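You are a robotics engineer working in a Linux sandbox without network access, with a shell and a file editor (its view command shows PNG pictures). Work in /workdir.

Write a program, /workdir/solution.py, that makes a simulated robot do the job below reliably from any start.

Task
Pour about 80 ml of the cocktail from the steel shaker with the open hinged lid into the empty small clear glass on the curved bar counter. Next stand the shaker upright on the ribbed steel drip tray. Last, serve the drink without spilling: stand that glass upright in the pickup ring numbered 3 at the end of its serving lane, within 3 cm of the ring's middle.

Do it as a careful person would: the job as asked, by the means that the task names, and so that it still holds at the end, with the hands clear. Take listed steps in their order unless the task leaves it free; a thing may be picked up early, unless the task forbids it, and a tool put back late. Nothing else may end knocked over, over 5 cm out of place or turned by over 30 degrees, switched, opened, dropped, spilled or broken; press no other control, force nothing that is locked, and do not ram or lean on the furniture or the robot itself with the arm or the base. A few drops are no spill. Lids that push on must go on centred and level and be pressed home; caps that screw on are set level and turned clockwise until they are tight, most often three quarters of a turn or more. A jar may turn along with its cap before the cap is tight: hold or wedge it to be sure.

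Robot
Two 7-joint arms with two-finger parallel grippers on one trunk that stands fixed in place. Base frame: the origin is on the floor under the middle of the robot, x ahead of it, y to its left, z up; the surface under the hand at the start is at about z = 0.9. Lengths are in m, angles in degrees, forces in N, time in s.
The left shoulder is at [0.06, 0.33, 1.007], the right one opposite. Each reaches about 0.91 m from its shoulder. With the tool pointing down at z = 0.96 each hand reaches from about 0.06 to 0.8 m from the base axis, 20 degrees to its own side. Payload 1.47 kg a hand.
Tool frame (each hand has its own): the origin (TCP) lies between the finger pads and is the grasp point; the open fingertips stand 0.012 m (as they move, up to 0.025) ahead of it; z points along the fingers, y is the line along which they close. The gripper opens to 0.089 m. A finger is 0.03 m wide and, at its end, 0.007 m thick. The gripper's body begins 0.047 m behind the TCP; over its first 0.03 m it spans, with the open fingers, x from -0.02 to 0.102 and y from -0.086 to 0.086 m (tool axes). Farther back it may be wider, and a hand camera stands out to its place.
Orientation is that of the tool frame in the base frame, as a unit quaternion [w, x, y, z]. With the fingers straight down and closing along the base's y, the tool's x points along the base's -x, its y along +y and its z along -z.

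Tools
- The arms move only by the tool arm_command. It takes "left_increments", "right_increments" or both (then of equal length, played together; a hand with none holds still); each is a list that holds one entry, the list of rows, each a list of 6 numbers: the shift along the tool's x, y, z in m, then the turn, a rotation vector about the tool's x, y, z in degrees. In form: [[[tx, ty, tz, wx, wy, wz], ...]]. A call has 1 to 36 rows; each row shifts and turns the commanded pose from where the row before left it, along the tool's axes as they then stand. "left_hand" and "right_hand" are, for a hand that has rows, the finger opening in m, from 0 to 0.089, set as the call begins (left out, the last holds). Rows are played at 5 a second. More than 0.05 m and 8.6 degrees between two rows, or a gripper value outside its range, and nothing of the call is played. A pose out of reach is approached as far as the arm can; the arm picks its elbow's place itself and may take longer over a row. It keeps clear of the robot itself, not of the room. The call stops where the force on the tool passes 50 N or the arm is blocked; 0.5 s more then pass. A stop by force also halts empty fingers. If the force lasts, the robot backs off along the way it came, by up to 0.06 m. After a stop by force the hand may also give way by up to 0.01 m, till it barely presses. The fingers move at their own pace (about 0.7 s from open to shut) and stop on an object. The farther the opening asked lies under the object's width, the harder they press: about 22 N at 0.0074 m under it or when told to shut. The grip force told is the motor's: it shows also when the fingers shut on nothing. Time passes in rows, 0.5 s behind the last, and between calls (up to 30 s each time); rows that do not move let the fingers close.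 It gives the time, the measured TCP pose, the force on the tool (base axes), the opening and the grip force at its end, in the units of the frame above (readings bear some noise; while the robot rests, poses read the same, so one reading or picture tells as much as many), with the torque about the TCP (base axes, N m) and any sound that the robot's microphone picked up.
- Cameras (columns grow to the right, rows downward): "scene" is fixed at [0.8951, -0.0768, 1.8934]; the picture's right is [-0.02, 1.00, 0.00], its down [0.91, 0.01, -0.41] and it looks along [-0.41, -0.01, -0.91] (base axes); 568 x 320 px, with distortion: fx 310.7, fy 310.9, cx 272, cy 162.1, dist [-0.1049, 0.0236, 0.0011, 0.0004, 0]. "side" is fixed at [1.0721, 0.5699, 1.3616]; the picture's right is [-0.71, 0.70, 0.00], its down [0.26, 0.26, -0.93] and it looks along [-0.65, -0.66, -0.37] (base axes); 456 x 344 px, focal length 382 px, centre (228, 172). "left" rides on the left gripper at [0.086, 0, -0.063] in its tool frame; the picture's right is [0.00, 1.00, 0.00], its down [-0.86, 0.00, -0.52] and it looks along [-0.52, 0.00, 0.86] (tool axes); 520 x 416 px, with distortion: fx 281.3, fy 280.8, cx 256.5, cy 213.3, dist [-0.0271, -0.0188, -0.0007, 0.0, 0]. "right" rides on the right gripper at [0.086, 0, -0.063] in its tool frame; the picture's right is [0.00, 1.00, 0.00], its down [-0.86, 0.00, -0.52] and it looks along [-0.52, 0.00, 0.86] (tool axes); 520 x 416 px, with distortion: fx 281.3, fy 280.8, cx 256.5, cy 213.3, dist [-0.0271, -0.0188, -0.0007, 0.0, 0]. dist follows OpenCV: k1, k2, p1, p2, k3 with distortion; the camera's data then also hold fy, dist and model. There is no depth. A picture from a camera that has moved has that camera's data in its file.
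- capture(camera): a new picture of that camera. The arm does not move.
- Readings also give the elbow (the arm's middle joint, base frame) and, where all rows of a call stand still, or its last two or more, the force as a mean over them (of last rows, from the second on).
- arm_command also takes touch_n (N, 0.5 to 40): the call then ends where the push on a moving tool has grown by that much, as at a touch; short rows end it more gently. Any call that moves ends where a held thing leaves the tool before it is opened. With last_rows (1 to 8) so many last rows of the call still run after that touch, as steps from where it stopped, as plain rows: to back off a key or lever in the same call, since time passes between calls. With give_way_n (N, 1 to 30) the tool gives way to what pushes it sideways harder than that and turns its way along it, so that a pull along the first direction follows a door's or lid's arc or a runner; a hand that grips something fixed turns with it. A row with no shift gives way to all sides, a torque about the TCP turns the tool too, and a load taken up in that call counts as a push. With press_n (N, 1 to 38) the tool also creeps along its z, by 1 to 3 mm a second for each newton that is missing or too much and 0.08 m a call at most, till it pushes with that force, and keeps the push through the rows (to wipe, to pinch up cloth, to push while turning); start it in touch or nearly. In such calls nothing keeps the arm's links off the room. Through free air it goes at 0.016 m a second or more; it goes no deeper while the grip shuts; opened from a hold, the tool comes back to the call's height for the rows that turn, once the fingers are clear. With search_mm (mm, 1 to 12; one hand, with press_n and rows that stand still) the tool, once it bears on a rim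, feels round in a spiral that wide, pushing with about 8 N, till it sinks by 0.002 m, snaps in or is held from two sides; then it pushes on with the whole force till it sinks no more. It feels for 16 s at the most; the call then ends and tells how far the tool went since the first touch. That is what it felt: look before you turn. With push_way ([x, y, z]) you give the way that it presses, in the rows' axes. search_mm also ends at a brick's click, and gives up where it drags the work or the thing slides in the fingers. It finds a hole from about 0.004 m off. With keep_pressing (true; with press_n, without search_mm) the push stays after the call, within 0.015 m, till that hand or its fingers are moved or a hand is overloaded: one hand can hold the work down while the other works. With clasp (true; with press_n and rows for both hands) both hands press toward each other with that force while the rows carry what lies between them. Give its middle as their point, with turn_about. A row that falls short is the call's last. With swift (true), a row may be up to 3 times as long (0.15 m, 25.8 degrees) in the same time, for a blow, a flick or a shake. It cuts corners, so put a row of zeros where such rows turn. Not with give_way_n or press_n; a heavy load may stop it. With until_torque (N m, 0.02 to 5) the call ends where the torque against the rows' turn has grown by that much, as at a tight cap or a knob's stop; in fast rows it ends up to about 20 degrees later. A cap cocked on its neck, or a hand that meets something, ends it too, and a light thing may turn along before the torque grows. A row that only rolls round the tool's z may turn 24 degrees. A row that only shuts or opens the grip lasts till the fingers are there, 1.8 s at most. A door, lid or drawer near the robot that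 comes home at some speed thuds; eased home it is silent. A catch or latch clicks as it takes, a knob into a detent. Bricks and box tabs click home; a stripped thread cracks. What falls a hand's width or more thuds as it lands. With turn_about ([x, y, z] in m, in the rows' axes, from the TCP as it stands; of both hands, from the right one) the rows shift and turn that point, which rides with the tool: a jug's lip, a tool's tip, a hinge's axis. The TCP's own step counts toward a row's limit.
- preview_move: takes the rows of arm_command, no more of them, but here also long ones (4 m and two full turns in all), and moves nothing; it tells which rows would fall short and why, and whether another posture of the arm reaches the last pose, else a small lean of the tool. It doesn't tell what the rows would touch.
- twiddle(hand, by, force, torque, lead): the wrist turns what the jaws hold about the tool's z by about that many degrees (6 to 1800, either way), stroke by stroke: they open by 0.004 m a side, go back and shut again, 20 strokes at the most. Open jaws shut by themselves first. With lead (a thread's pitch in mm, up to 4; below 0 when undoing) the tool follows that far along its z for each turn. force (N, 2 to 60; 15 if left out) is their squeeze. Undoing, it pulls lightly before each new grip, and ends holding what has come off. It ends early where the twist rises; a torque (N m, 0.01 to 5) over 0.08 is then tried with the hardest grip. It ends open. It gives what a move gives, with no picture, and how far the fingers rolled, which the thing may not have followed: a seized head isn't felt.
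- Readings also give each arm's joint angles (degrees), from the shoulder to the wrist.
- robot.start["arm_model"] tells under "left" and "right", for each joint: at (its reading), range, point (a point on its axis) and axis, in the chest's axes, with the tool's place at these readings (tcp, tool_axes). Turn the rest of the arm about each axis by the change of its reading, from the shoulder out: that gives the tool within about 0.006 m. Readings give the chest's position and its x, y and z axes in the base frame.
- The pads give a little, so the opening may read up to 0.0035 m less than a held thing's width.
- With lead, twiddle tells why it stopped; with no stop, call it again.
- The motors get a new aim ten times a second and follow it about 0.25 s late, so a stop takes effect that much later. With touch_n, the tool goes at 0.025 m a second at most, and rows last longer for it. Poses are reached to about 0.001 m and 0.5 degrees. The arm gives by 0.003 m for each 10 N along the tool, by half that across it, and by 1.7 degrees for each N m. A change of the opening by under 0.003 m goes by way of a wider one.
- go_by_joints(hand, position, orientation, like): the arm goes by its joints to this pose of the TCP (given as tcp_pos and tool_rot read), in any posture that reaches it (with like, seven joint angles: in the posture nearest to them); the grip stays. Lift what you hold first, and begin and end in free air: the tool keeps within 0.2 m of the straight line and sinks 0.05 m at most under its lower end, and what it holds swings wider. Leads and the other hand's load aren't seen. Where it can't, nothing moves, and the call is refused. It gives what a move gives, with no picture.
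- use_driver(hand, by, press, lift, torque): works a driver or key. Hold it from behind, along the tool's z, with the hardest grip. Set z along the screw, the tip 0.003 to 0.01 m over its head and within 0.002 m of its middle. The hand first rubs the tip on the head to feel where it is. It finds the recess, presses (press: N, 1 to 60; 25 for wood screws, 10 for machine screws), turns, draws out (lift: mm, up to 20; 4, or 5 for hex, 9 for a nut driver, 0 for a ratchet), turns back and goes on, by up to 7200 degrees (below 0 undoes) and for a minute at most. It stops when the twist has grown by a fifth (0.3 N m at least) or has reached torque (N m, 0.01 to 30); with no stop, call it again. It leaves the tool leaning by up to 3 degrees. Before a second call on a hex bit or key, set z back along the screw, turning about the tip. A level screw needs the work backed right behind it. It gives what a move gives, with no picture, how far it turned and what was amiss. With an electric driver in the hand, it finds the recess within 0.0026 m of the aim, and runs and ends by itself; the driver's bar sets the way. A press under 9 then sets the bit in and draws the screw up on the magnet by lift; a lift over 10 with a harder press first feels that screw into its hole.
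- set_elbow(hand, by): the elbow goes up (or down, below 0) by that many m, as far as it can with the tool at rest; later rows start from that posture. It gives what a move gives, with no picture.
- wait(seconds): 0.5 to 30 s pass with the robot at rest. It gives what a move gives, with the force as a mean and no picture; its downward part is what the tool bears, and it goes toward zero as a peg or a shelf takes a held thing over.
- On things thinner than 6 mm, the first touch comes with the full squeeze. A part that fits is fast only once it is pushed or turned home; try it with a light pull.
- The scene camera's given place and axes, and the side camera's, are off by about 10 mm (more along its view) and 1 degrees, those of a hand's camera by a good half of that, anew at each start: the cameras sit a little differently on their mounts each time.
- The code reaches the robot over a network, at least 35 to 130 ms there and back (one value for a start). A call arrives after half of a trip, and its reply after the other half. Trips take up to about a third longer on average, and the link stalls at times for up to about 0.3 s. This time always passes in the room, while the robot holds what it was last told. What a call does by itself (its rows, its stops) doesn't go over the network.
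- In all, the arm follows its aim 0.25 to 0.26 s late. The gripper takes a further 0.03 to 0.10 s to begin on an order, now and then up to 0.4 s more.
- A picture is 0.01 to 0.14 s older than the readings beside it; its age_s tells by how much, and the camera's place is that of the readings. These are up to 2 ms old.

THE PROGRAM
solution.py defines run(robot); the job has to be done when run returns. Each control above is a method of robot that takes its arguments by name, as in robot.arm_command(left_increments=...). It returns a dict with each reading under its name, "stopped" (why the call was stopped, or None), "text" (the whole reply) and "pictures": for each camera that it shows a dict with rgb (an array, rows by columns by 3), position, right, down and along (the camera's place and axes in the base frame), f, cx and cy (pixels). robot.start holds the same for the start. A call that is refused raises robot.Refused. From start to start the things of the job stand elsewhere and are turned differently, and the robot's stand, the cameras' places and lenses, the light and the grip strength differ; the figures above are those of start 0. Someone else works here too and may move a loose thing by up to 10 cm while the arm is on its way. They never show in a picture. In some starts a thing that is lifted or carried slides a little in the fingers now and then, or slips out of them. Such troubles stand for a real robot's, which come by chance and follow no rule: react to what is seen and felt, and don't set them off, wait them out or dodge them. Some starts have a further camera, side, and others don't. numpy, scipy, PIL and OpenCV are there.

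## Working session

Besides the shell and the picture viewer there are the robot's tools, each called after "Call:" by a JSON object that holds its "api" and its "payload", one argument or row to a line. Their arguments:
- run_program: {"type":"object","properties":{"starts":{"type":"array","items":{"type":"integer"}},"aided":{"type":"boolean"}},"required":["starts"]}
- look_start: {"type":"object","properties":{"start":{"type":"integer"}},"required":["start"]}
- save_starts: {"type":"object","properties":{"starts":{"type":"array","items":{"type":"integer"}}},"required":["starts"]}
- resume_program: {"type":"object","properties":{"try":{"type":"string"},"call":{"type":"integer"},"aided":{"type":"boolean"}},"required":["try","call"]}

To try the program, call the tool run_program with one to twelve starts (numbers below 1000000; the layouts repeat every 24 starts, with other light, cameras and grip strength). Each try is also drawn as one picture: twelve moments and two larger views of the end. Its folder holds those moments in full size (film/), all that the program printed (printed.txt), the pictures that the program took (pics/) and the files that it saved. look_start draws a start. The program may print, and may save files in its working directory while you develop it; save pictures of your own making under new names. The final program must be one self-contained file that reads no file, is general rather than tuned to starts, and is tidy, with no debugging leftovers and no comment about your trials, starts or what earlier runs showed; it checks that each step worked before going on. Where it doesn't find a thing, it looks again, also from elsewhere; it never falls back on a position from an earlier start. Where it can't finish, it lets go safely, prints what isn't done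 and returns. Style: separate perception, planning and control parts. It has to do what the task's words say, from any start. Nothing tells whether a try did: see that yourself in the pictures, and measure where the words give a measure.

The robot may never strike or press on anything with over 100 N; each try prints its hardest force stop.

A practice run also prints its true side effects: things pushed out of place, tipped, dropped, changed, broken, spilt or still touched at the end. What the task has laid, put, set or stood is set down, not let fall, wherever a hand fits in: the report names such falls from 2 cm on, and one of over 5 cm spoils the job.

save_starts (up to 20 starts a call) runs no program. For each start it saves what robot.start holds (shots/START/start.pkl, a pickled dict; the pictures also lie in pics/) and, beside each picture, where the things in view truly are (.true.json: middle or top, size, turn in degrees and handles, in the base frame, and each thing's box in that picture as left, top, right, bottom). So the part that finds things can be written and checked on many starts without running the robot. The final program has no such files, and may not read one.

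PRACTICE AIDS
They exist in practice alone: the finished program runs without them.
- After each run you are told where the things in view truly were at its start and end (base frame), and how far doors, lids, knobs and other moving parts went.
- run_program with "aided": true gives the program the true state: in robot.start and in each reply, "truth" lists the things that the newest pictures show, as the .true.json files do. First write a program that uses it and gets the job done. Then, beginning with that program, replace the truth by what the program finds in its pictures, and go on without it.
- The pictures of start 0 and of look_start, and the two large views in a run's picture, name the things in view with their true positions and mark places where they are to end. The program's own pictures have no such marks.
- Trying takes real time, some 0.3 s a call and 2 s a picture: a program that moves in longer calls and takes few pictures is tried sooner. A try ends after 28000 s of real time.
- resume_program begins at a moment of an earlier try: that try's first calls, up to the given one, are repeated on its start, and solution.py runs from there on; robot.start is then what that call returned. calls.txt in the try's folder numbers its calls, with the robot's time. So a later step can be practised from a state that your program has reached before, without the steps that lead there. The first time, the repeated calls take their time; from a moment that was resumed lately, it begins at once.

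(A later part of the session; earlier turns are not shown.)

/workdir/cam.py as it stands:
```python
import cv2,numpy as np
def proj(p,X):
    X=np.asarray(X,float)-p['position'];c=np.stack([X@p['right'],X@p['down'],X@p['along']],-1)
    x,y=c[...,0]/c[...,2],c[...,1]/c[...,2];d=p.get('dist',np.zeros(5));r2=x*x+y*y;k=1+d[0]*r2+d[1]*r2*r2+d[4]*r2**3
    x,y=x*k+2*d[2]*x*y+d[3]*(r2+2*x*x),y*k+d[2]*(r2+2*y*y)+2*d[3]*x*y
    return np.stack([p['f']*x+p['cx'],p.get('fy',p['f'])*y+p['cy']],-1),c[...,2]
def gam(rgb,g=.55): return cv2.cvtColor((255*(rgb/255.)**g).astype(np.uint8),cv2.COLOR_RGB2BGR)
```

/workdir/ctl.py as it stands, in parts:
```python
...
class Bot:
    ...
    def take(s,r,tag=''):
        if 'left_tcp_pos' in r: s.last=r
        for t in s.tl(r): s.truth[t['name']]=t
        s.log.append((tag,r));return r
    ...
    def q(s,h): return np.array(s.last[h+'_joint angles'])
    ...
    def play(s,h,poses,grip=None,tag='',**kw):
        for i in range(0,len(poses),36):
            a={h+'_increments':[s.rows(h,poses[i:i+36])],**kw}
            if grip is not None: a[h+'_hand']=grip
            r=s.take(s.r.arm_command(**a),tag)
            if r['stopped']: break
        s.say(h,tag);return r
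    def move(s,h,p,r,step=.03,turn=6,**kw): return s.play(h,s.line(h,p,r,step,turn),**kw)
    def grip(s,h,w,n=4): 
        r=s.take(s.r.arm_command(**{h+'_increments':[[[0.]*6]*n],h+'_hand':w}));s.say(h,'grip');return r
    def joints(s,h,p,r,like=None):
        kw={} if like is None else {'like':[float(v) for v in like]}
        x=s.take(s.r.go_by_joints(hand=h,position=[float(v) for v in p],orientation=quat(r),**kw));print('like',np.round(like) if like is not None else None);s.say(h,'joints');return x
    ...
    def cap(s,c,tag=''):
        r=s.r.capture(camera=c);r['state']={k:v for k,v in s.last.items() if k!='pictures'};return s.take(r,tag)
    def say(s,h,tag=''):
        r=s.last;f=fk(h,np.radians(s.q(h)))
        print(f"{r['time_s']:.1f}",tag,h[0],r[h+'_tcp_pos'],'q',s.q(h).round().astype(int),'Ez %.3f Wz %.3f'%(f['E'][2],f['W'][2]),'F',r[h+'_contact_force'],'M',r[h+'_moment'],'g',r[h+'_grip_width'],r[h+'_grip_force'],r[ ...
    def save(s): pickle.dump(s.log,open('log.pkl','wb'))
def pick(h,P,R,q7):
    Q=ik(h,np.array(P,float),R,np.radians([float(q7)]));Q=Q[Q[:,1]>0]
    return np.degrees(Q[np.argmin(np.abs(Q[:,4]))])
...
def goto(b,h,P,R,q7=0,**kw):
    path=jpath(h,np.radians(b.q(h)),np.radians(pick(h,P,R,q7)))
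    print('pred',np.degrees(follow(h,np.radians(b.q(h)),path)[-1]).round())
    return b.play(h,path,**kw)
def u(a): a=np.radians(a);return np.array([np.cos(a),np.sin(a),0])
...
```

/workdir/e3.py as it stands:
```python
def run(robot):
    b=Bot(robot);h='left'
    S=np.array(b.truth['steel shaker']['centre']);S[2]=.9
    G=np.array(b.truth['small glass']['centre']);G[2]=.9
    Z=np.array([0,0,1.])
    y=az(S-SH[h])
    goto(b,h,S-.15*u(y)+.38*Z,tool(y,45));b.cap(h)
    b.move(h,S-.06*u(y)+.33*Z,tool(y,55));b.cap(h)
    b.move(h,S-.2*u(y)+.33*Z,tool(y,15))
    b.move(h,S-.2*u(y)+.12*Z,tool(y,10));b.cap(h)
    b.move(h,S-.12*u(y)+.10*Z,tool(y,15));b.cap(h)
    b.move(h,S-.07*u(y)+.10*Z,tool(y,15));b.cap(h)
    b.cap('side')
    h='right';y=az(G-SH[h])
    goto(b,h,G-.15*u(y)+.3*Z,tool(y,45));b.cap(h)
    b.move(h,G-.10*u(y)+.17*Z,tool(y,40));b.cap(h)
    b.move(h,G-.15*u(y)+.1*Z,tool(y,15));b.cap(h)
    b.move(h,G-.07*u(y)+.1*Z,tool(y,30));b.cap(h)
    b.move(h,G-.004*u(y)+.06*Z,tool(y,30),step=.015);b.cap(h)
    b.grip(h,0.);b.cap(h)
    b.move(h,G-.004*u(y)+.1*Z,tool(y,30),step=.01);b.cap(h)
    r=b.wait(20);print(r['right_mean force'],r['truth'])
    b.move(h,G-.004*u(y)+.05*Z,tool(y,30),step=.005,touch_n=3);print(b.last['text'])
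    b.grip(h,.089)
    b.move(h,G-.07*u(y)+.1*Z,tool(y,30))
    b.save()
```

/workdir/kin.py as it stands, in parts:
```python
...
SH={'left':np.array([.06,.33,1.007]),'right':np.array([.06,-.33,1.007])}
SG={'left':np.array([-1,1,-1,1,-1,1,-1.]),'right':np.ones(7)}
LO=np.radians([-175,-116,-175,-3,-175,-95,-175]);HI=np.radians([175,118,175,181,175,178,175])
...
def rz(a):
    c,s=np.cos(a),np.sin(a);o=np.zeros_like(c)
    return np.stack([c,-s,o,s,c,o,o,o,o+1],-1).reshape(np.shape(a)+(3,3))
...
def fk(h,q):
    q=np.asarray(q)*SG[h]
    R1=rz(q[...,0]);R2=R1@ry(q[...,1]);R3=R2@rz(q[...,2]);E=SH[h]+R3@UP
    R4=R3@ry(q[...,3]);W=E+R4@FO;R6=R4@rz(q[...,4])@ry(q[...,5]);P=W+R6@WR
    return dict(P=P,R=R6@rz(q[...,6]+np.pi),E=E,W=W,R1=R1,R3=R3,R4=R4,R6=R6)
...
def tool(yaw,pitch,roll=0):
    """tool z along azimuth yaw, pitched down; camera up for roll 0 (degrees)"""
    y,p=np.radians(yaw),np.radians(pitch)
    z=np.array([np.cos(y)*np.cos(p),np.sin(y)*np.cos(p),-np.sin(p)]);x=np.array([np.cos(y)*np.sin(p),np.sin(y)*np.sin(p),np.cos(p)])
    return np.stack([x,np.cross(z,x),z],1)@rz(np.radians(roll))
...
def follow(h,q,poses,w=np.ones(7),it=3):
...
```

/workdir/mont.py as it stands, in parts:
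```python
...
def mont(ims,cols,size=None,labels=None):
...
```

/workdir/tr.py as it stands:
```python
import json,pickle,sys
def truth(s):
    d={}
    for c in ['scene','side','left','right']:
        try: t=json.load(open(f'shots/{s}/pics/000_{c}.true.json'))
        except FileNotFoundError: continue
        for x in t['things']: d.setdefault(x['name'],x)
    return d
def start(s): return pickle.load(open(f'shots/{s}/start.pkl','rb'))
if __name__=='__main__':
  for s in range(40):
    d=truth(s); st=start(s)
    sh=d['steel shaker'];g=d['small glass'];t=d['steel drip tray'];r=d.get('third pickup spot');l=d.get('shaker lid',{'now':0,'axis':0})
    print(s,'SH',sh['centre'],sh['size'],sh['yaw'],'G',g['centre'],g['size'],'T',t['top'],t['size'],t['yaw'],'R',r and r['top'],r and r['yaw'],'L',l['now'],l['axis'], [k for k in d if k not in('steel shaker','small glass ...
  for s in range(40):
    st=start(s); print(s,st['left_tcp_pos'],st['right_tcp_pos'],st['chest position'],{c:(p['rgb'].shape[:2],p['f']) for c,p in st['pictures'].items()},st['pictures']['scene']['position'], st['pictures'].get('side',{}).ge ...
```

```bash
cd /workdir; cat > mock0.py <<'E'
import sys,runpy,numpy as np
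from kin import *
from tr import *
class M:
    class Refused(Exception): pass
    def __init__(s,n):
        s.start=start(n);s.start['truth']=list(truth(n).values());s.q={h:np.radians(s.start[h+'_joint angles']) for h in SH};s.t=0
    def rd(s):
        r=dict(s.start);r['pictures']={};r['time_s']=s.t
        for h in SH:
            f=fk(h,s.q[h]);r[h+'_tcp_pos']=f['P'].round(4);r[h+'_tool_rot']=Rot.from_matrix(f['R']).as_quat()[[3,0,1,2]];r[h+'_joint angles']=np.degrees(s.q[h]);r[h+'_mean force']=[0,0,0]
        return r
    def arm_command(s,**k):
        for h in SH:
            if h+'_increments' in k:
                f=fk(h,s.q[h]);P,R=f['P'],f['R'];ps=[]
                for w in np.array(k[h+'_increments'][0]):
                    assert np.linalg.norm(w[:3])<.05 and np.linalg.norm(w[3:])<8.6
                    P=P+R@w[:3];R=R@Rot.from_rotvec(np.radians(w[3:])).as_matrix();ps.append((P,R))
                Q=follow(h,s.q[h],ps);s.q[h]=Q[-1];s.t+=.2*len(ps)+.5
                if (Q<LO).any() or (Q>HI).any() or np.linalg.norm(fk(h,Q[-1])['P']-P)>.002: print('!!!! LIMIT')
        return s.rd()
    def wait(s,seconds): return s.rd()
    def capture(s,camera): return {'pictures':{}}
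runpy.run_path('solution.py')['run'](M(int(sys.argv[1])))
E
sed -i 's/S-.15\*u(y)+.38\*Z,tool(y,45)/S-.15*u(y)+.33*Z,tool(y,35)/; s/S-.06\*u(y)+.33\*Z,tool(y,55)/S-.08*u(y)+.32*Z,tool(y,42)/; s/G-.15\*u(y)+.3\*Z,tool(y,45)/G-.15*u(y)+.25*Z,tool(y,45)/' e3.py; cat kin.py ctl.py e3.py > solution.py; python3 mock0.py 10 | cut -c1-130 | head -24
```

```text
Traceback (most recent call last):
  File "/workdir/mock0.py", line 25, in <module>
    runpy.run_path('solution.py')['run'](M(int(sys.argv[1])))
    ~~~~~~~~~~~~~~~~~~~~~~~~~~~~~~~~~~~~^^^^^^^^^^^^^^^^^^^^^
  File "solution.py", line 125, in run
    goto(b,h,S-.15*u(y)+.33*Z,tool(y,35));b.cap(h)
    ~~~~^^^^^^^^^^^^^^^^^^^^^^^^^^^^^^^^^
  File "solution.py", line 114, in goto
    path=jpath(h,np.radians(b.q(h)),np.radians(pick(h,P,R,q7)))
                                               ~~~~^^^^^^^^^^
  File "solution.py", line 106, in pick
    return np.degrees(Q[np.argmin(np.abs(Q[:,4]))])
                        ~~~~~~~~~^^^^^^^^^^^^^^^^
    return _wrapfunc(a, 'argmin', axis=axis, out=out, **kwds)
    return bound(*args, **kwds)
ValueError: attempt to get argmin of an empty sequence
```

```bash
cd /workdir; sed -i 's/;Q=Q\[Q\[:,1\]>0\]//; s/np.argmin(np.abs(Q\[:,4\]))/np.argmin(np.abs(Q[:,[0,2,4]]).sum(1))/' ctl.py;  cat kin.py ctl.py e3.py > solution.py; python3 mock0.py 10 | cut -c1-130 | head -24
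```

```text
pred [-11.  -7.  17. 109.   5.  23.  -4.]
6.5  l [0.6682 0.2533 1.2297] q [-11  -7  17 109   5  23  -4] Ez 1.304 Wz 1.309 F [0.4, 0.2, -0.5] M [0.0, 0.02, 0.01] g 0.089 0.0
7.6  l [0.7377 0.2441 1.22  ] q [-10  10  20  86  -6  36   4] Ez 1.287 Wz 1.329 F [0.4, 0.2, -0.5] M [0.0, 0.02, 0.01] g 0.089 0.0
9.1  l [0.6186 0.2591 1.23  ] q [ 11 -17   2 132  28 -11 -26] Ez 1.303 Wz 1.228 F [0.4, 0.2, -0.5] M [0.0, 0.02, 0.01] g 0.089 0.0
11.2  l [0.6185 0.2592 1.02  ] q [ 40  15 -36 147  -4 -60  10] Ez 1.279 Wz 0.989 F [0.4, 0.2, -0.5] M [0.0, 0.02, 0.01] g 0.089 0.
12.3  l [0.698  0.2491 1.    ] q [ 35  25 -33 130  -9 -48  18] Ez 1.253 Wz 0.994 F [0.4, 0.2, -0.5] M [0.0, 0.02, 0.01] g 0.089 0.
13.2  l [0.7476 0.2428 1.    ] q [ 31  32 -31 119 -11 -44  22] Ez 1.231 Wz 0.996 F [0.4, 0.2, -0.5] M [0.0, 0.02, 0.01] g 0.089 0.
pred [ 39.   4. -32. 104.   4.  28.  -3.]
19.3  r [ 0.7005 -0.2382  1.15  ] q [ 39   4 -32 104   4  28  -3] Ez 1.297 Wz 1.271 F [-0.3, -0.7, -0.2] M [0.0, 0.01, 0.01] g 0.0
20.6  r [ 0.75   -0.2312  1.07  ] q [ 32  16 -25 105  22  11 -17] Ez 1.275 Wz 1.173 F [-0.3, -0.7, -0.2] M [0.0, 0.01, 0.01] g 0.0
22.1  r [ 0.7005 -0.2383  1.    ] q [-32  32  50 129  14 -49 -31] Ez 1.239 Wz 1.001 F [-0.3, -0.7, -0.2] M [0.0, 0.01, 0.01] g 0.0
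23.2  r [ 0.7797 -0.2269  1.    ] q [ -2  29  21 102  49 -16 -53] Ez 1.240 Wz 1.084 F [-0.3, -0.7, -0.2] M [0.0, 0.01, 0.01] g 0.0
24.9  r [ 0.8451 -0.2175  0.96  ] q [  8  43   9  84  50 -11 -51] Ez 1.185 Wz 1.042 F [-0.3, -0.7, -0.2] M [0.0, 0.01, 0.01] g 0.0
26.2 grip r [ 0.8451 -0.2175  0.96  ] q [  8  43   9  84  50 -11 -51] Ez 1.185 Wz 1.042 F [-0.3, -0.7, -0.2] M [0.0, 0.01, 0.01] g
27.7  r [ 0.845  -0.2176  1.    ] q [ 16  39  -4  84  51  -5 -46] Ez 1.200 Wz 1.078 F [-0.3, -0.7, -0.2] M [0.0, 0.01, 0.01] g 0.0
[0, 0, 0] [{'name': 'steel shaker', 'centre': [0.817, 0.234, 0.983], 'size': [0.086, 0.084, 0.165], 'yaw': -158.0, 'tilt': 0, 'foo
30.4  r [ 0.8451 -0.2176  0.95  ] q [  6  44  12  84  50 -13 -53] Ez 1.180 Wz 1.034 F [-0.3, -0.7, -0.2] M [0.0, 0.01, 0.01] g 0.0
time_s: 0.0
left_tcp_pos: [0.2914, 0.5111, 1.2569]
left_tool_rot: [0.0, 0.0, 1.0, 0.0]
left_contact_force: [0.4, 0.2, -0.5]
left_moment: [0.0, 0.02, 0.01]
left_grip_width: 0.089
left_grip_force: 0.0
```

```bash
cd /workdir; sed -i 's/G-.15\*u(y)+.1\*Z,tool(y,15)/G-.13*u(y)+.1*Z,tool(y,22)/' e3.py;  cat kin.py ctl.py e3.py > solution.py
```

```text
(no output)
```

Call:
{"api": "run_program", "payload": {
  "starts": [10],
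  "aided": true
}}

```text
start 10: the program ran to its end; ended at 59 s after 30 calls; force stops 0; side effects: none; picture: runs/007_start10/film.png
truly, at the start (base frame, m): steel shaker middle [0.817, 0.234, 0.983], turned -158.0 degrees; small glass middle [0.849, -0.217, 0.943], turned 109.0 degrees; steel drip tray top [0.608, -0.21, 0.91], turned -90.0 degrees; third pickup spot top [0.792, 0.074, 0.9], turned 174.0 degrees; steel drip tray middle [0.608, -0.21, 0.905], turned -90.0 degrees
truly, at the end (base frame, m): steel shaker middle [0.817, 0.234, 0.983], turned -158.0 degrees; small glass middle [0.85, -0.219, 0.943], turned 110.0 degrees; steel drip tray top [0.608, -0.21, 0.91], turned -90.0 degrees; third pickup spot top [0.792, 0.074, 0.9], turned 174.0 degrees; shaker lid middle [0.844, 0.168, 1.112], turned to 115.2 degrees (shut 0.0, open 120.0); steel drip tray middle [0.608, -0.21, 0.905], turned -90.0 degrees
truly, parts that move: shaker lid turns from 0 (shut) to 120 (open) degrees: 115.2 at the start, 115.2 to 115.2 on the way, 115.2 at the end
-2  86  38  -6 -34] Ez 1.203 Wz 1.070 F [0.3, -0.3, -1.4] M [0.0, 0.0, -0.01] g 0.0735 27.5  []
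[0.01, 0.04, -1.33] [{'name': 'steel shaker', 'centre': [0.817, 0.234, 0.983], 'size': [0.086, 0.084, 0.165], 'yaw': -158.0, 'tilt': 0, 'foot_top_z': [0.9, 1.065]}, {'name': 'small glass', 'centre': [0.847, -0.216, 0.984], 'size': [0.078, 0.076, 0.085], 'yaw': 110.0, 'tilt': 0, 'foot_top_z': [0.941, 1.027]}, {'name': 'steel drip tray', 'top': [0.608, -0.21, 0.91], 'size': [0.144, 0.172], 'yaw': -90.0}, {'name': 'third pickup spot', 'top': [0.792, 0.074, 0.9], 'size': [0.12, 0.12], 'yaw': 174.0}, {'name': 'shaker lid', 'centre': [0.844, 0.168, 1.112], 'handles': [[0.852, 0.148, 1.158]], 'moves': 'turns', 'axis': [0.93, 0.38, 0.0], 'pivot': [0.835, 0.189, 1.068], 'now': 115.2, 'shut_open': [0.0, 120.0]}, {'name': 'steel drip tray', 'centre': [0.608, -0.21, 0.905], 'size': [0.16, 0.19, 0.011], 'yaw': -90.0, 'tilt': 0, 'foot_top_z': [0.9, 0.911]}]
55.9  r [0.8466, -0.2193, 0.9579] q [  6  43   9  86  35 -12 -37] Ez 1.185 Wz 1.028 F [-0.6, 0.1, 0.6] M [0.03, 0.02, -0.02] g 0.0735 27.8 stopped in row 10 (right hand): the force on the tool changed by as much as was asked; the commanded pose now lies on the row's line, as far along as the tool got []
time_s: 55.9
left_tcp_pos: [0.7455, 0.2413, 0.9992]
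left_tool_rot: [0.038, 0.791, -0.05, 0.609]
left_contact_force: [-0.3, 0.5, -0.3]
left_moment: [0.01, -0.02, -0.01]
left_grip_width: 0.089
left_grip_force: 0.0
left_joint angles: [23.6, 30.2, -20.8, 119.2, -6.2, -43.6, 14.0]
left_elbow: [0.2411, 0.2711, 1.2369]
right_tcp_pos: [0.8466, -0.2193, 0.9579]
right_tool_rot: [-0.037, 0.863, 0.061, 0.501]
right_contact_force: [-0.6, 0.1, 0.6]
right_moment: [0.03, 0.02, -0.02]
right_grip_width: 0.0735
right_grip_force: 27.8
right_joint angles: [6.3, 43.3, 9.0, 86.5, 35.0, -12.4, -37.3]
right_elbow: [0.2939, -0.2945, 1.1878]
right joints allow a turn about the tool's z of: [250.0, -250.0]
chest position: [-0.0002, -0.0001, 1.0071]
chest axes: [[1.0, 0.0, 0.0], [0.0, 1.0, 0.0], [0.0, 0.0, 1.0]]
stopped in row 10 (right hand): the force on the tool changed by as much as was asked; the commanded pose now lies on the row's line, as far along as the tool got
57.5 grip r [0.8466, -0.2193, 0.9579] q [  6  43   9  87  35 -12 -37] Ez 1.185 Wz 1.027 F [1.4, 0.6, 0.2] M [-0.01, 0.02, 0.01] g 0.0887 0.1  []
58.9  r [0.7818, -0.2276, 0.999] q [  1  28  15 105  35 -16 -37] Ez 1.241 Wz 1.069 F [0.0, 0.0, -0.2] M [0.04, 0.01, 0.01] g 0.0887 0.0  []
```

```bash
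cd /workdir; cat > sh.py <<'E'
import sys,pickle
from cam import *;from mont import *
L=pickle.load(open(sys.argv[1]+'/log.pkl','rb'))
ims=[gam(p['rgb'],.7) for t,r in L for p in r.get('pictures',{}).values()]
a,b=int(sys.argv[2]),int(sys.argv[3])
cv2.imwrite('v/a.png',mont(ims[a:b],int(sys.argv[4]),None,list(range(a,b))))
E
python3 sh.py runs/007_start10 0 13 4
```

```text
(no output)
```

View /workdir/v/a.png

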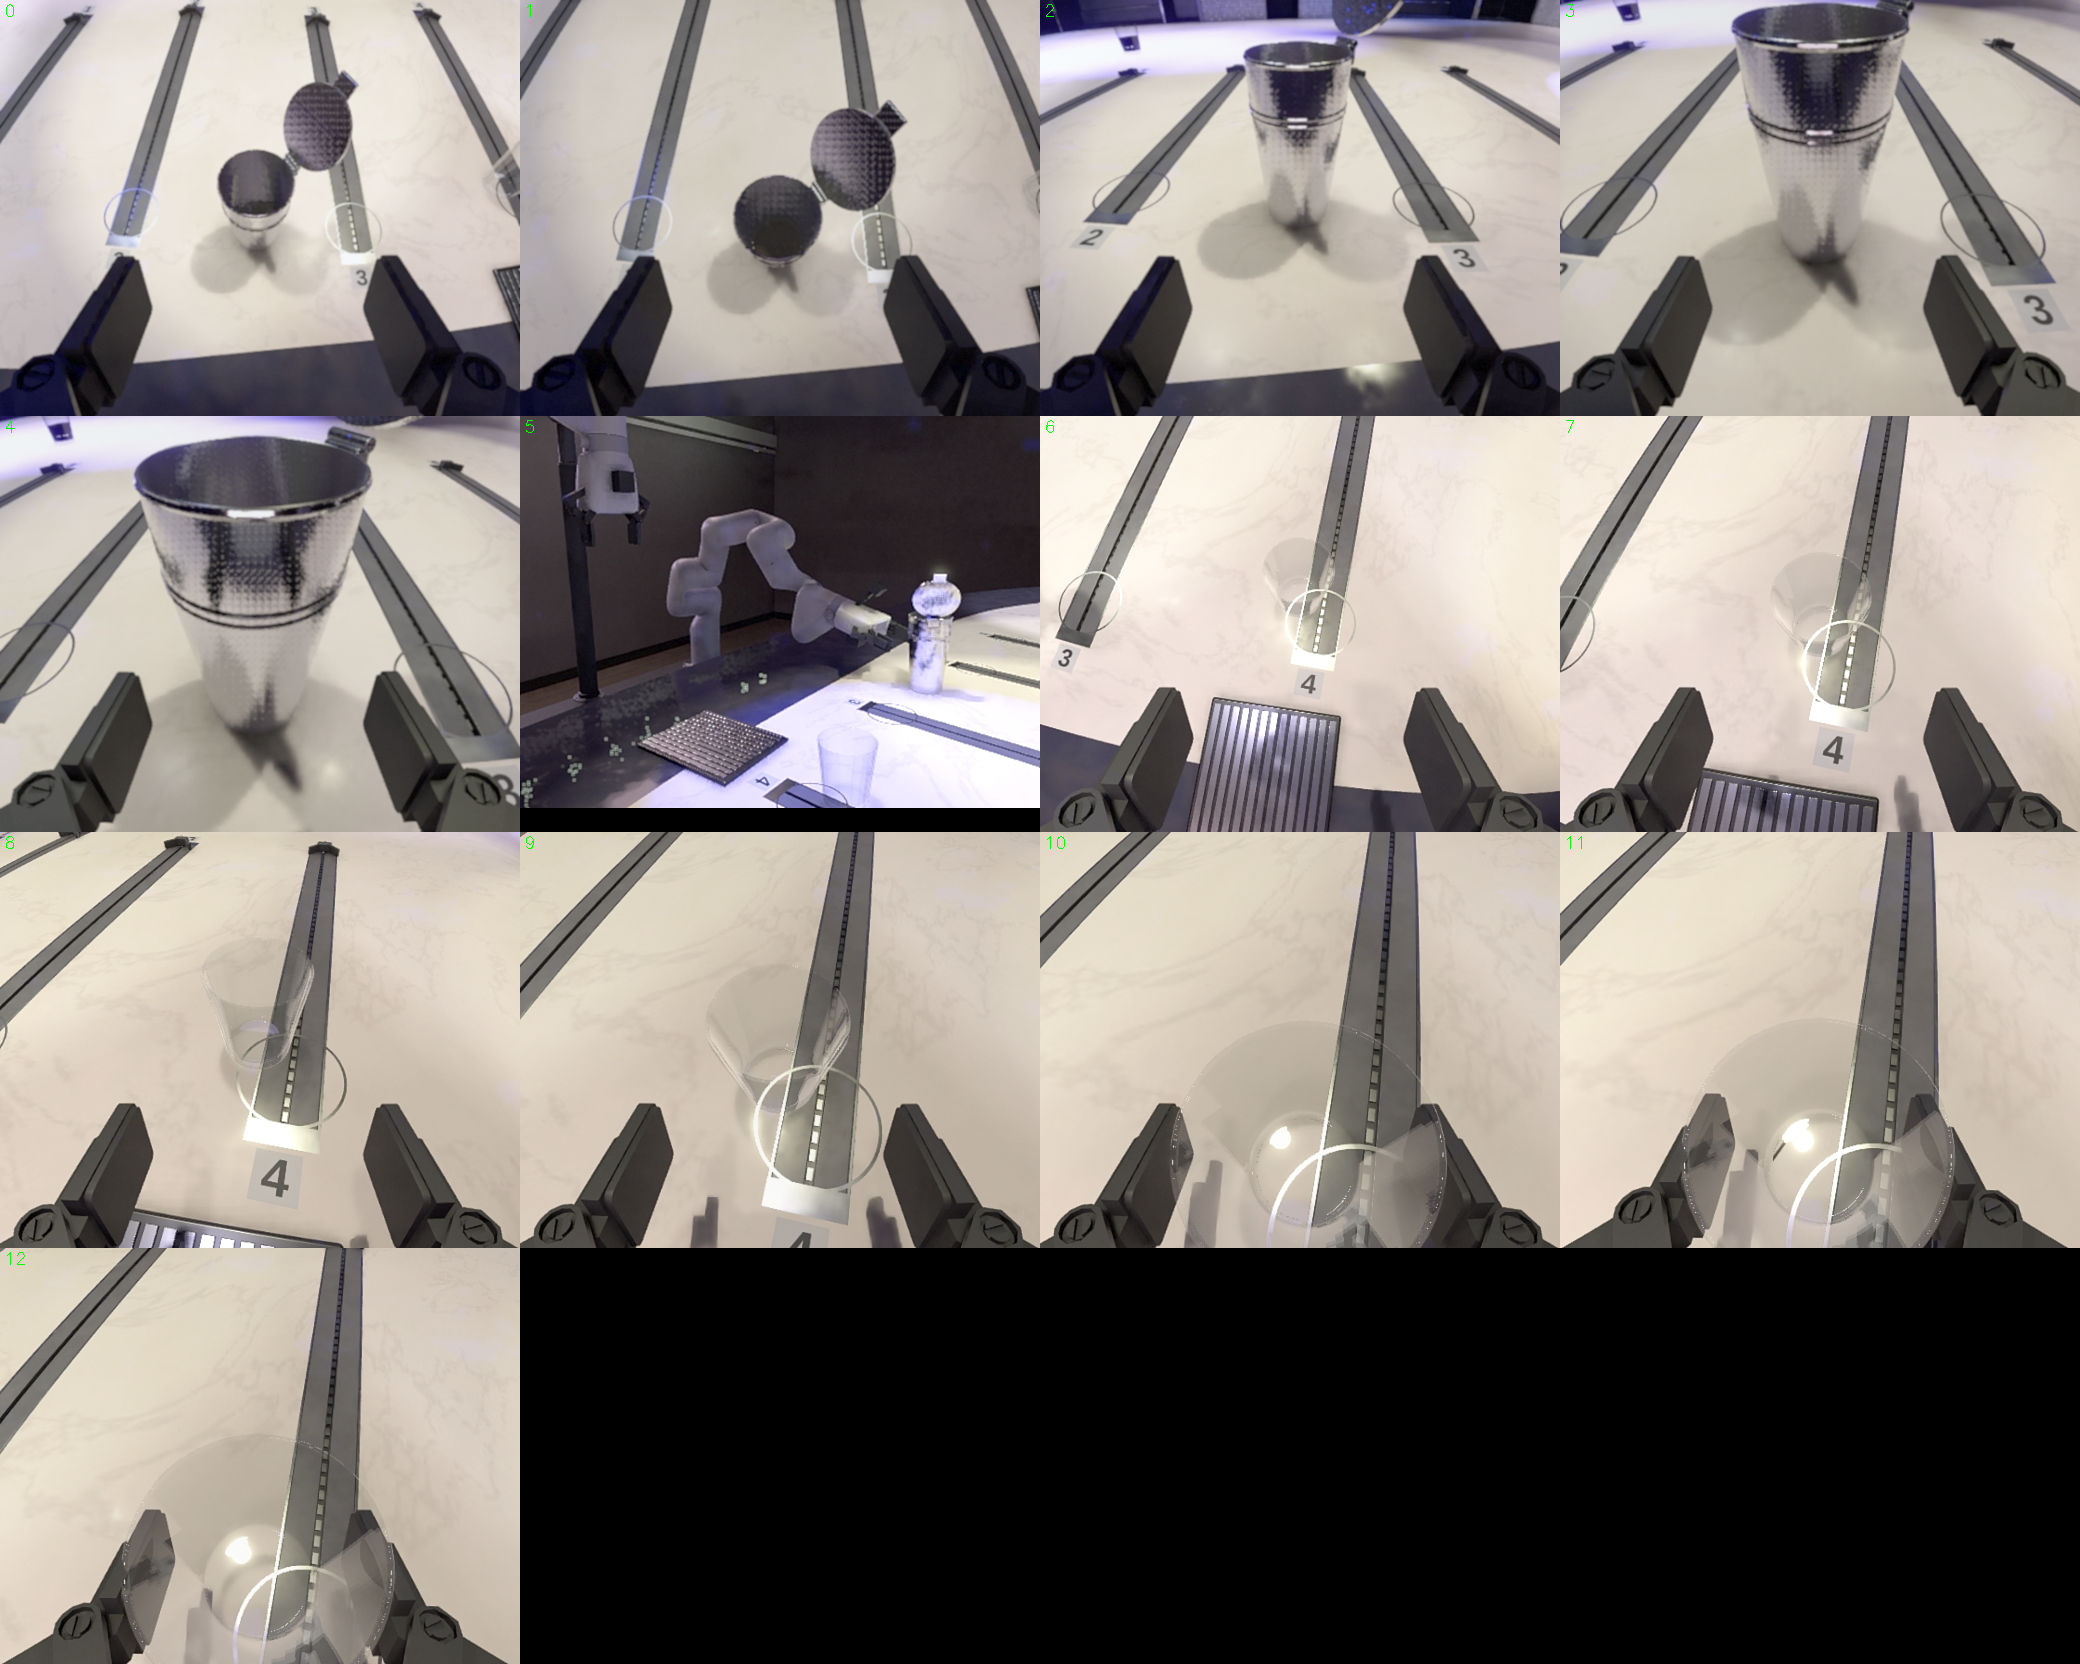

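```bash
cd /workdir; cat > k5.py <<'E'
import pickle
from cam import *;from mont import *
L=pickle.load(open('runs/007_start10/log.pkl','rb'))
P=[p for t,r in L for p in r.get('pictures',{}).values()]
def prof(p,C,H,gain):
    # sample tangent points of circles with radius r at height z
    d=C[:2]-p['position'][:2];D=np.linalg.norm(d);d/=D;n=np.array([d[1],-d[0]])
    r,z=np.meshgrid(np.arange(-.055,.055,.00025),np.arange(H,-.01,-.00025))
    xy=C[:2]+r[...,None]*(n*np.sqrt(1-(r/D)**2)[...,None]-d*(r/D)[...,None])
    uv,_=proj(p,np.dstack([xy,z+.9]));im=cv2.remap(p['rgb'][...,::-1].copy(),uv[...,0].astype('f'),uv[...,1].astype('f'),cv2.INTER_CUBIC)
    if gain>1:
        m=np.median(im,axis=(0,1));im=np.clip((im-m)*gain+150,0,255).astype(np.uint8)
    for x in range(-50,51,10): im[::8,220+x*4]=(0,255,0)
    for zz in range(0,int(H*1000),20): im[int((H*1000-zz)*4),::8]=(0,0,255)
    return im
S=np.array([.817,.234,.9]);G=np.array([.849,-.217,.9])
cv2.imwrite('v/a.png',mont([prof(P[2],S,.18,1),prof(P[3],S,.18,1),prof(P[8],G,.18,4),prof(P[5],G,.18,4)],4))
E
python3 k5.py; grep -A0 "^4[0-9]\|^3[0-9]" runs/007_start10/printed.txt | cut -c1-170
```

```text
30.4 grip r [0.8462, -0.2149, 0.958] q [ 10  43   5  86  37 -11 -37] Ez 1.185 Wz 1.030 F [0.0, 0.3, 1.9] M [0.11, -0.06, -0.01] g 0.0735 27.7  []
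32.2  r [0.8437, -0.2162, 0.9996] q [ 14  39  -2  86  38  -6 -34] Ez 1.203 Wz 1.070 F [0.3, -0.3, -1.4] M [0.0, 0.0, -0.01] g 0.0735 27.5  []
```

View /workdir/v/a.png

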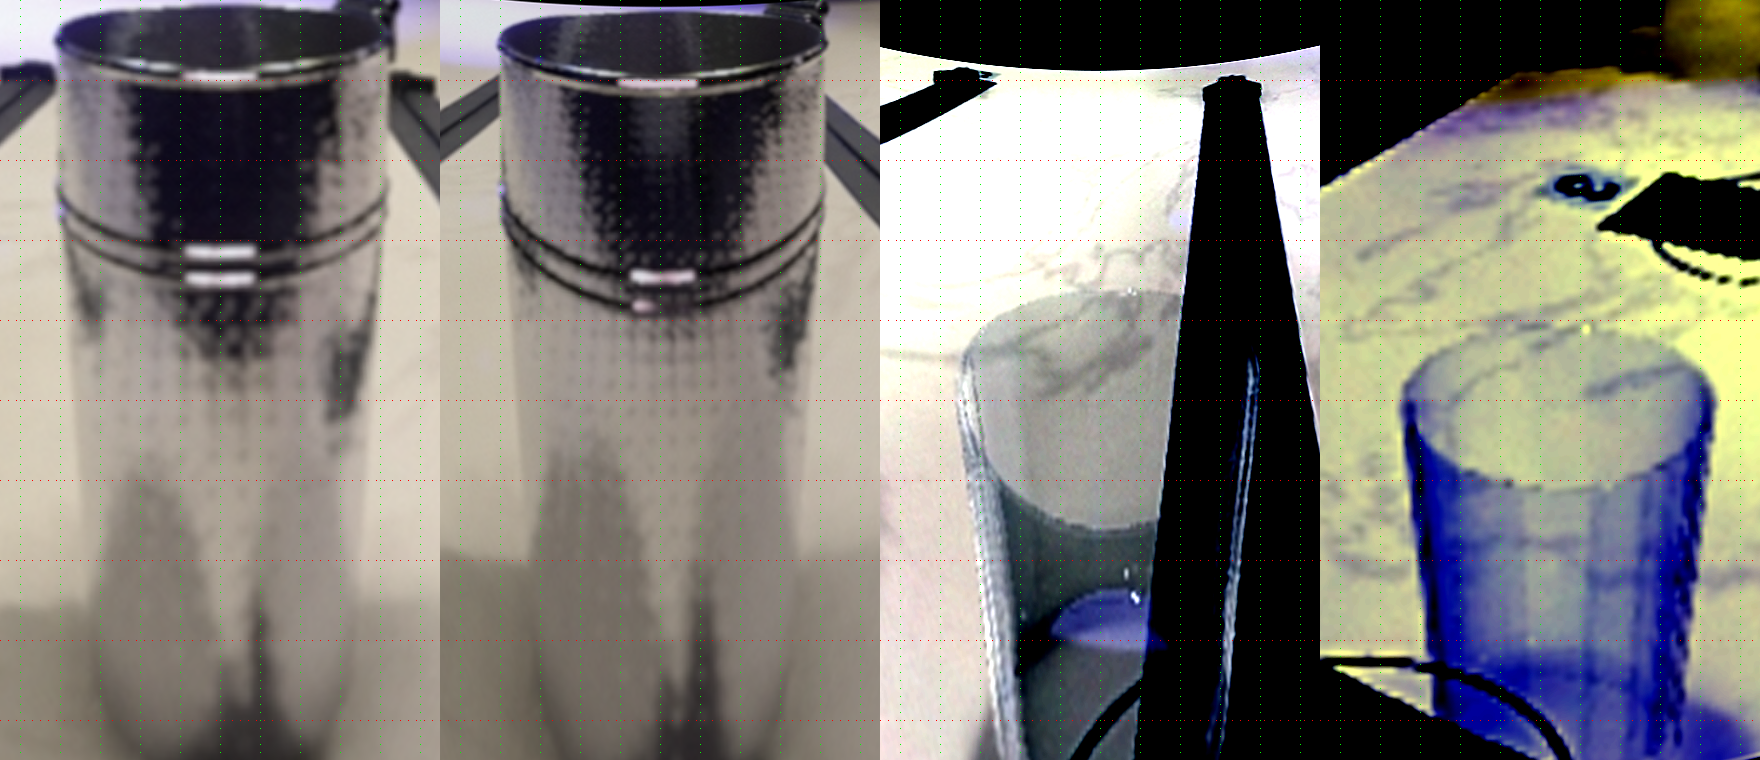

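```bash
cd /workdir
cat > e4.py <<'E'
Z=np.array([0,0,1.])
def run(robot):
    b=Bot(robot);h='left'
    S=np.array(b.truth['steel shaker']['centre']);S[2]=.9
    G=np.array(b.truth['small glass']['centre']);G[2]=.9
    y=0;R=tool(y,15);P=S-.12*u(y)+.33*Z
    goto(b,h,P,R)
    if hasattr(robot,'set_elbow'):
      for by in (-.04,-.04,.2):
        b.take(robot.set_elbow(hand=h,by=by));b.say(h,'elbow %.2f'%by)
      for q7 in (30,60,20,-20,0):
        b.joints(h,P,R,pick(h,P,R,q7))
    r=b.wait(20);print('empty',r['left_mean force'])
    b.move(h,S-.12*u(y)+.1*Z,R);b.cap(h)
    P=S-.006*u(y)+.1*Z
    b.move(h,P,R,step=.012,touch_n=4);b.cap(h)
    b.grip(h,0.);b.cap(h)
    b.move(h,P+.05*Z,R,step=.008);b.cap(h)
    print(b.truth['steel shaker'])
    r=b.wait(30);print('full',r['left_mean force'])
    goto(b,'right',G+[-.15,-.2,.13],tool(53,25))
    y2=-10;R0=tool(y2,15);n=u(y2-90);k=np.cross(Z,n)
    off=-.006*u(y2)-.065*Z-.042*n
    def pose(t):
        Q=Rot.from_rotvec(k*np.radians(t)).as_matrix()
        lip=G+n*np.interp(t,[0,45,75],[-.07,-.015,-.012])+Z*np.interp(t,[0,45,60,75],[.215,.145,.122,.107])
        return lip+Q@off,Q@R0
    b.move(h,*pose(0),step=.012,turn=3)
    b.play(h,[pose(t) for t in range(3,61,3)])
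    r=b.wait(20);print(60,r['left_mean force']);b.cap(h);b.cap('right')
    t0=60
    for t1 in (66,70,72,74,76,78,80):
        b.play(h,[pose(t) for t in np.arange(t0+.5,t1+.1,.5)]);t0=t1
        if t1 in(74,78): b.cap('right')
        r=b.wait(10);f1=r['left_mean force'];r=b.wait(20);print(t1,f1,r['left_mean force'],b.truth['steel shaker'],b.truth['shaker lid']['now'])
    b.cap(h);b.cap('right');b.cap('side')
    b.play(h,[pose(t) for t in np.linspace(t0,0,30)[1:]])
    r=b.wait(30);print('after',r['left_mean force']);b.cap(h);b.cap('right')
    b.save()
E
cat kin.py ctl.py e4.py > solution.py; python3 mock0.py 16 | cut -c1-100 | grep -v '\[{'|head -18
```

```text
pred [  2. -45.  -4. 153.  -8.  -3.   5.]
6.3  l [0.4983 0.337  1.2301] q [  2 -45  -4 153  -8  -3   5] Ez 1.251 Wz 1.221 F [-0.2, 0.1, 0.4] M
empty [0, 0, 0]
8.4  l [0.498 0.337 1.   ] q [ -6  -6   3 172  -3 -61   1] Ez 1.304 Wz 0.991 F [-0.2, 0.1, 0.4] M [0
10.9  l [0.612 0.337 1.   ] q [ -5  10   4 150  -1 -55   0] Ez 1.286 Wz 0.991 F [-0.2, 0.1, 0.4] M [
12.2 grip l [0.612 0.337 1.   ] q [ -5  10   4 150  -1 -55   0] Ez 1.286 Wz 0.991 F [-0.2, 0.1, 0.4]
14.1  l [0.612 0.337 1.05 ] q [ -5   1   4 149  -2 -45   1] Ez 1.299 Wz 1.041 F [-0.2, 0.1, 0.4] M [
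{'name': 'steel shaker', 'centre': [0.618, 0.337, 0.983], 'size': [0.086, 0.084, 0.165], 'yaw': -59.
full [0, 0, 0]
pred [ -14.   21.   41.  105.   85.   18. -111.]
19.6  r [ 0.683 -0.039  1.03 ] q [ -14   21   41  105   85   18 -111] Ez 1.266 Wz 1.159 F [0.1, 0.2,
24.3  l [0.8466 0.2723 1.05  ] q [ -8  39  11  92 -16 -25   5] Ez 1.203 Wz 1.041 F [-0.2, 0.1, 0.4] 
28.8  l [0.8428 0.2515 1.0259] q [ 34  50 -37  93  11 -36 -41] Ez 1.162 Wz 0.987 F [-0.2, 0.1, 0.4] 
60 [0, 0, 0]
31.7  l [0.8426 0.25   1.0279] q [ 36  52 -41  93  13 -36 -45] Ez 1.154 Wz 0.984 F [-0.2, 0.1, 0.4] 
66 [0, 0, 0] [0, 0, 0] {'name': 'steel shaker', 'centre': [0.618, 0.337, 0.983], 'size': [0.086, 0.0
33.8  l [0.8424 0.2487 1.0292] q [ 38  54 -43  92  14 -37 -47] Ez 1.149 Wz 0.982 F [-0.2, 0.1, 0.4] 
70 [0, 0, 0] [0, 0, 0] {'name': 'steel shaker', 'centre': [0.618, 0.337, 0.983], 'size': [0.086, 0.0
```

```bash
cd /workdir; cat >> kin.py <<'E'
BALLS={'R3':[(0,0,.10,.06),(0,0,.19,.055)],
 'R4':[(0,-.055,0,.052),(0,0,0,.052),(0,.055,0,.052),(-.065,0,0,.05),(-.0775,0,.06,.046),(-.0775,0,.12,.046),(-.0775,0,.175,.046)],
 'R5':[(0,.04,-.125,.038),(0,.07,-.065,.036)],
 'R6':[(0,-.008,0,.041),(0,.03,0,.041),(0,.068,0,.041),(-.038,0,.015,.043),(-.076,0,0,.043),(-.076,0,.045,.041),(-.076,0,.09,.041)],
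 'R':[(0,.018,-.125,.039),(0,-.018,-.125,.039),(0,.028,-.085,.033),(0,-.028,-.085,.033),(-.038,0,-.105,.024),(.06,0,-.093,.012),(.086,0,-.063,.018),
      (0,.068,-.055,.022),(0,-.068,-.055,.022),(0,.06,-.025,.018),(0,-.06,-.025,.018),(0,.05,0,.016),(0,-.05,0,.016)]}
def balls(h,q):
    f=fk(h,q);m=np.array([1,1 if h=='left' else -1,1]);f['R5']=f['R4']@rz(np.asarray(q)[...,4]*SG[h][4]);C=[];r=[]
    for k,o in (('R3',SH[h]),('R4',f['E']),('R5',f['W']),('R6',f['W']),('R',f['P'])):
        B=np.array(BALLS[k]);C.append(np.asarray(o)[...,None,:]+(B[:,:3]*m)@f[k].swapaxes(-1,-2));r.append(B[:,3])
    return np.concatenate(C,-2),np.concatenate(r)
E
sed -i "s/                if (Q<LO)/                C,r=balls(h,Q);c=(C[...,2]-r-.9).min()\n                if c<.03: print('   floor %.3f'%c)\n                if (Q<LO)/" mock0.py
sed -i 's/S-.12\*u(y)/S-.08*u(y)/g; s/y2=-10/y2=-5/' e4.py
cat kin.py ctl.py e4.py > solution.py; python3 mock0.py 16 | cut -c1-100 | grep -E 'floor|LIM| l \['
```

```text
6.3  l [0.5383 0.337  1.2301] q [  2 -35  -5 147 -11  -7   8] Ez 1.276 Wz 1.221 F [-0.2, 0.1, 0.4] M
8.4  l [0.538 0.337 1.   ] q [ -9   0   7 164  -2 -59   1] Ez 1.300 Wz 0.991 F [-0.2, 0.1, 0.4] M [0
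10.3  l [0.612 0.337 1.   ] q [ -8  10   7 150  -1 -55  -1] Ez 1.286 Wz 0.991 F [-0.2, 0.1, 0.4] M [
11.6 grip l [0.612 0.337 1.   ] q [ -8  10   7 150  -1 -55  -1] Ez 1.286 Wz 0.991 F [-0.2, 0.1, 0.4]
13.5  l [0.612 0.337 1.05 ] q [ -9   1   7 149  -2 -45   1] Ez 1.299 Wz 1.041 F [-0.2, 0.1, 0.4] M [
   floor -0.018
23.5  l [0.8368 0.2731 1.05  ] q [ -1  36   8  96   3 -27  -7] Ez 1.213 Wz 1.041 F [-0.2, 0.1, 0.4] 
28.0  l [0.8349 0.2519 1.0259] q [ 38  51 -37  93  27 -34 -53] Ez 1.161 Wz 0.983 F [-0.2, 0.1, 0.4] 
30.9  l [0.8348 0.2506 1.0279] q [ 40  53 -40  93  28 -34 -56] Ez 1.153 Wz 0.980 F [-0.2, 0.1, 0.4] 
33.0  l [0.8347 0.2491 1.0293] q [ 41  54 -42  92  29 -34 -59] Ez 1.147 Wz 0.977 F [-0.2, 0.1, 0.4] 
34.3  l [0.8346 0.2483 1.0298] q [ 42  55 -43  92  29 -35 -60] Ez 1.144 Wz 0.976 F [-0.2, 0.1, 0.4] 
35.6  l [0.8346 0.2474 1.0305] q [ 43  56 -44  92  30 -35 -61] Ez 1.141 Wz 0.974 F [-0.2, 0.1, 0.4] 
36.9  l [0.8344 0.2464 1.032 ] q [ 44  56 -45  92  30 -35 -62] Ez 1.139 Wz 0.974 F [-0.2, 0.1, 0.4] 
38.2  l [0.8344 0.2455 1.0346] q [ 44  57 -47  92  31 -35 -64] Ez 1.137 Wz 0.974 F [-0.2, 0.1, 0.4] 
39.5  l [0.8343 0.2445 1.037 ] q [ 45  57 -48  92  31 -35 -65] Ez 1.135 Wz 0.975 F [-0.2, 0.1, 0.4] 
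45.8  l [0.8368 0.2731 1.05  ] q [ -1  36   8  96   3 -27  -7] Ez 1.213 Wz 1.041 F [-0.2, 0.1, 0.4] 
```

```bash
cd /workdir; sed -i 's/G+\[-.15,-.2,.13\],tool(53,25)/G+[-.12,-.16,.16],tool(45,25)/' e4.py
cat kin.py ctl.py e4.py > solution.py; python3 mock0.py 16 | cut -c1-100 | grep -E 'floor|LIM| r \['
```

```text
19.0  r [0.713 0.001 1.06 ] q [ -7  28  44  96  71   2 -93] Ez 1.248 Wz 1.168 F [0.1, 0.2, 0.1] M [-
```

Call:
{"api": "run_program", "payload": {
  "starts": [16],
  "aided": true
}}

```text
start 16: the program ran to its end; ended at 382 s after 55 calls; force stops 0; side effects: shaker is still touched; picture: runs/008_start16/film.png
truly, at the start (base frame, m): steel shaker middle [0.618, 0.337, 0.983], turned -59.0 degrees; small glass middle [0.833, 0.161, 0.943], turned -155.0 degrees; steel drip tray top [0.46, -0.105, 0.91], turned -90.0 degrees; third pickup spot top [0.742, 0.324, 0.9], turned 174.0 degrees; steel drip tray middle [0.46, -0.105, 0.905], turned -90.0 degrees; shaker lid middle [0.679, 0.374, 1.112], turned to 115.2 degrees (shut 0.0, open 120.0)
truly, at the end (base frame, m): steel shaker middle [0.841, 0.272, 1.029], turned -56.0 degrees; small glass middle [0.833, 0.161, 0.943], turned -155.0 degrees; steel drip tray top [0.46, -0.105, 0.91], turned -90.0 degrees; third pickup spot top [0.742, 0.324, 0.9], turned 174.0 degrees; shaker lid middle [0.907, 0.312, 1.155], turned to 113.7 degrees (shut 0.0, open 120.0); steel drip tray middle [0.46, -0.105, 0.905], turned -90.0 degrees
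truly, parts that move: shaker lid turns from 0 (shut) to 120 (open) degrees: 115.2 at the start, 113 to 116 on the way, 113.7 at the end
60 -58  95  14 -31 -29] Ez 1.130 Wz 0.995 F [-0.4, 0.0, -3.0] M [-0.06, 0.02, -0.01] g 0.0793 26.4  []
66 [-0.03, -0.03, -3.56] [0.04, 0.03, -3.51] {'name': 'steel shaker', 'centre': [0.842, 0.268, 1.021], 'size': [0.086, 0.084, 0.165], 'yaw': -35.0, 'tilt': 66, 'foot_top_z': [0.933, 1.108]} 115.5
151.5  l [0.8332, 0.2499, 1.0302] q [ 50  62 -61  96  16 -31 -31] Ez 1.121 Wz 0.993 F [0.5, 0.2, -1.7] M [-0.09, 0.1, -0.02] g 0.0793 25.9  []
70 [-0.05, 0.06, -3.51] [0.03, 0.03, -3.55] {'name': 'steel shaker', 'centre': [0.84, 0.268, 1.023], 'size': [0.086, 0.084, 0.165], 'yaw': -29.0, 'tilt': 71, 'foot_top_z': [0.94, 1.106]} 115.2
183.9  l [0.8349, 0.248, 1.0294] q [ 50  63 -62  95  16 -31 -32] Ez 1.117 Wz 0.992 F [0.2, -0.6, -4.0] M [-0.1, 0.07, -0.03] g 0.0793 26.7  []
72 [-0.05, -0.04, -3.6] [-0.07, 0.02, -3.54] {'name': 'steel shaker', 'centre': [0.842, 0.267, 1.023], 'size': [0.086, 0.084, 0.165], 'yaw': -28.0, 'tilt': 73, 'foot_top_z': [0.942, 1.105]} 114.8
216.4  l [0.8344, 0.2471, 1.0305] q [ 51  64 -63  95  16 -31 -33] Ez 1.113 Wz 0.991 F [-0.2, 0.0, -3.8] M [-0.07, 0.06, 0.0] g 0.0793 25.9  []
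74 [-0.03, -0.05, -3.53] [0.02, 0.02, -3.52] {'name': 'steel shaker', 'centre': [0.842, 0.267, 1.025], 'size': [0.086, 0.084, 0.165], 'yaw': -25.0, 'tilt': 74, 'foot_top_z': [0.946, 1.104]} 114.4
248.9  l [0.8343, 0.2459, 1.0312] q [ 52  66 -65  95  17 -30 -34] Ez 1.108 Wz 0.992 F [-0.9, -0.4, -2.9] M [-0.05, 0.02, 0.01] g 0.0793 26.7  []
76 [0.0, -0.07, -3.48] [-0.02, -0.03, -3.51] {'name': 'steel shaker', 'centre': [0.841, 0.265, 1.027], 'size': [0.086, 0.084, 0.165], 'yaw': -22.0, 'tilt': 77, 'foot_top_z': [0.95, 1.104]} 113.9
281.3  l [0.8347, 0.2451, 1.0349] q [ 52  66 -66  95  17 -31 -35] Ez 1.105 Wz 0.992 F [1.1, -0.2, -4.3] M [-0.05, 0.04, -0.02] g 0.0793 26.1  []
78 [-0.08, -0.04, -3.2] [0.0, -0.04, -3.11] {'name': 'steel shaker', 'centre': [0.842, 0.265, 1.031], 'size': [0.086, 0.084, 0.165], 'yaw': -20.0, 'tilt': 78, 'foot_top_z': [0.957, 1.106]} 113.4
313.8  l [0.8341, 0.2449, 1.0378] q [ 53  67 -67  95  17 -31 -36] Ez 1.104 Wz 0.995 F [-0.4, -0.4, -3.6] M [-0.04, 0.06, 0.02] g 0.0793 26.6  []
80 [0.03, 0.04, -2.9] [-0.04, -0.03, -2.77] {'name': 'steel shaker', 'centre': [0.841, 0.265, 1.035], 'size': [0.086, 0.084, 0.165], 'yaw': -17.0, 'tilt': 81, 'foot_top_z': [0.963, 1.107]} 113.0
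351.4  l [0.8368, 0.2734, 1.05] q [  8  36  -9  96 -10 -27  12] Ez 1.212 Wz 1.043 F [0.1, 0.4, -2.2] M [-0.04, 0.03, 0.02] g 0.0782 23.8  []
after [0.04, 0.08, -2.79]
```

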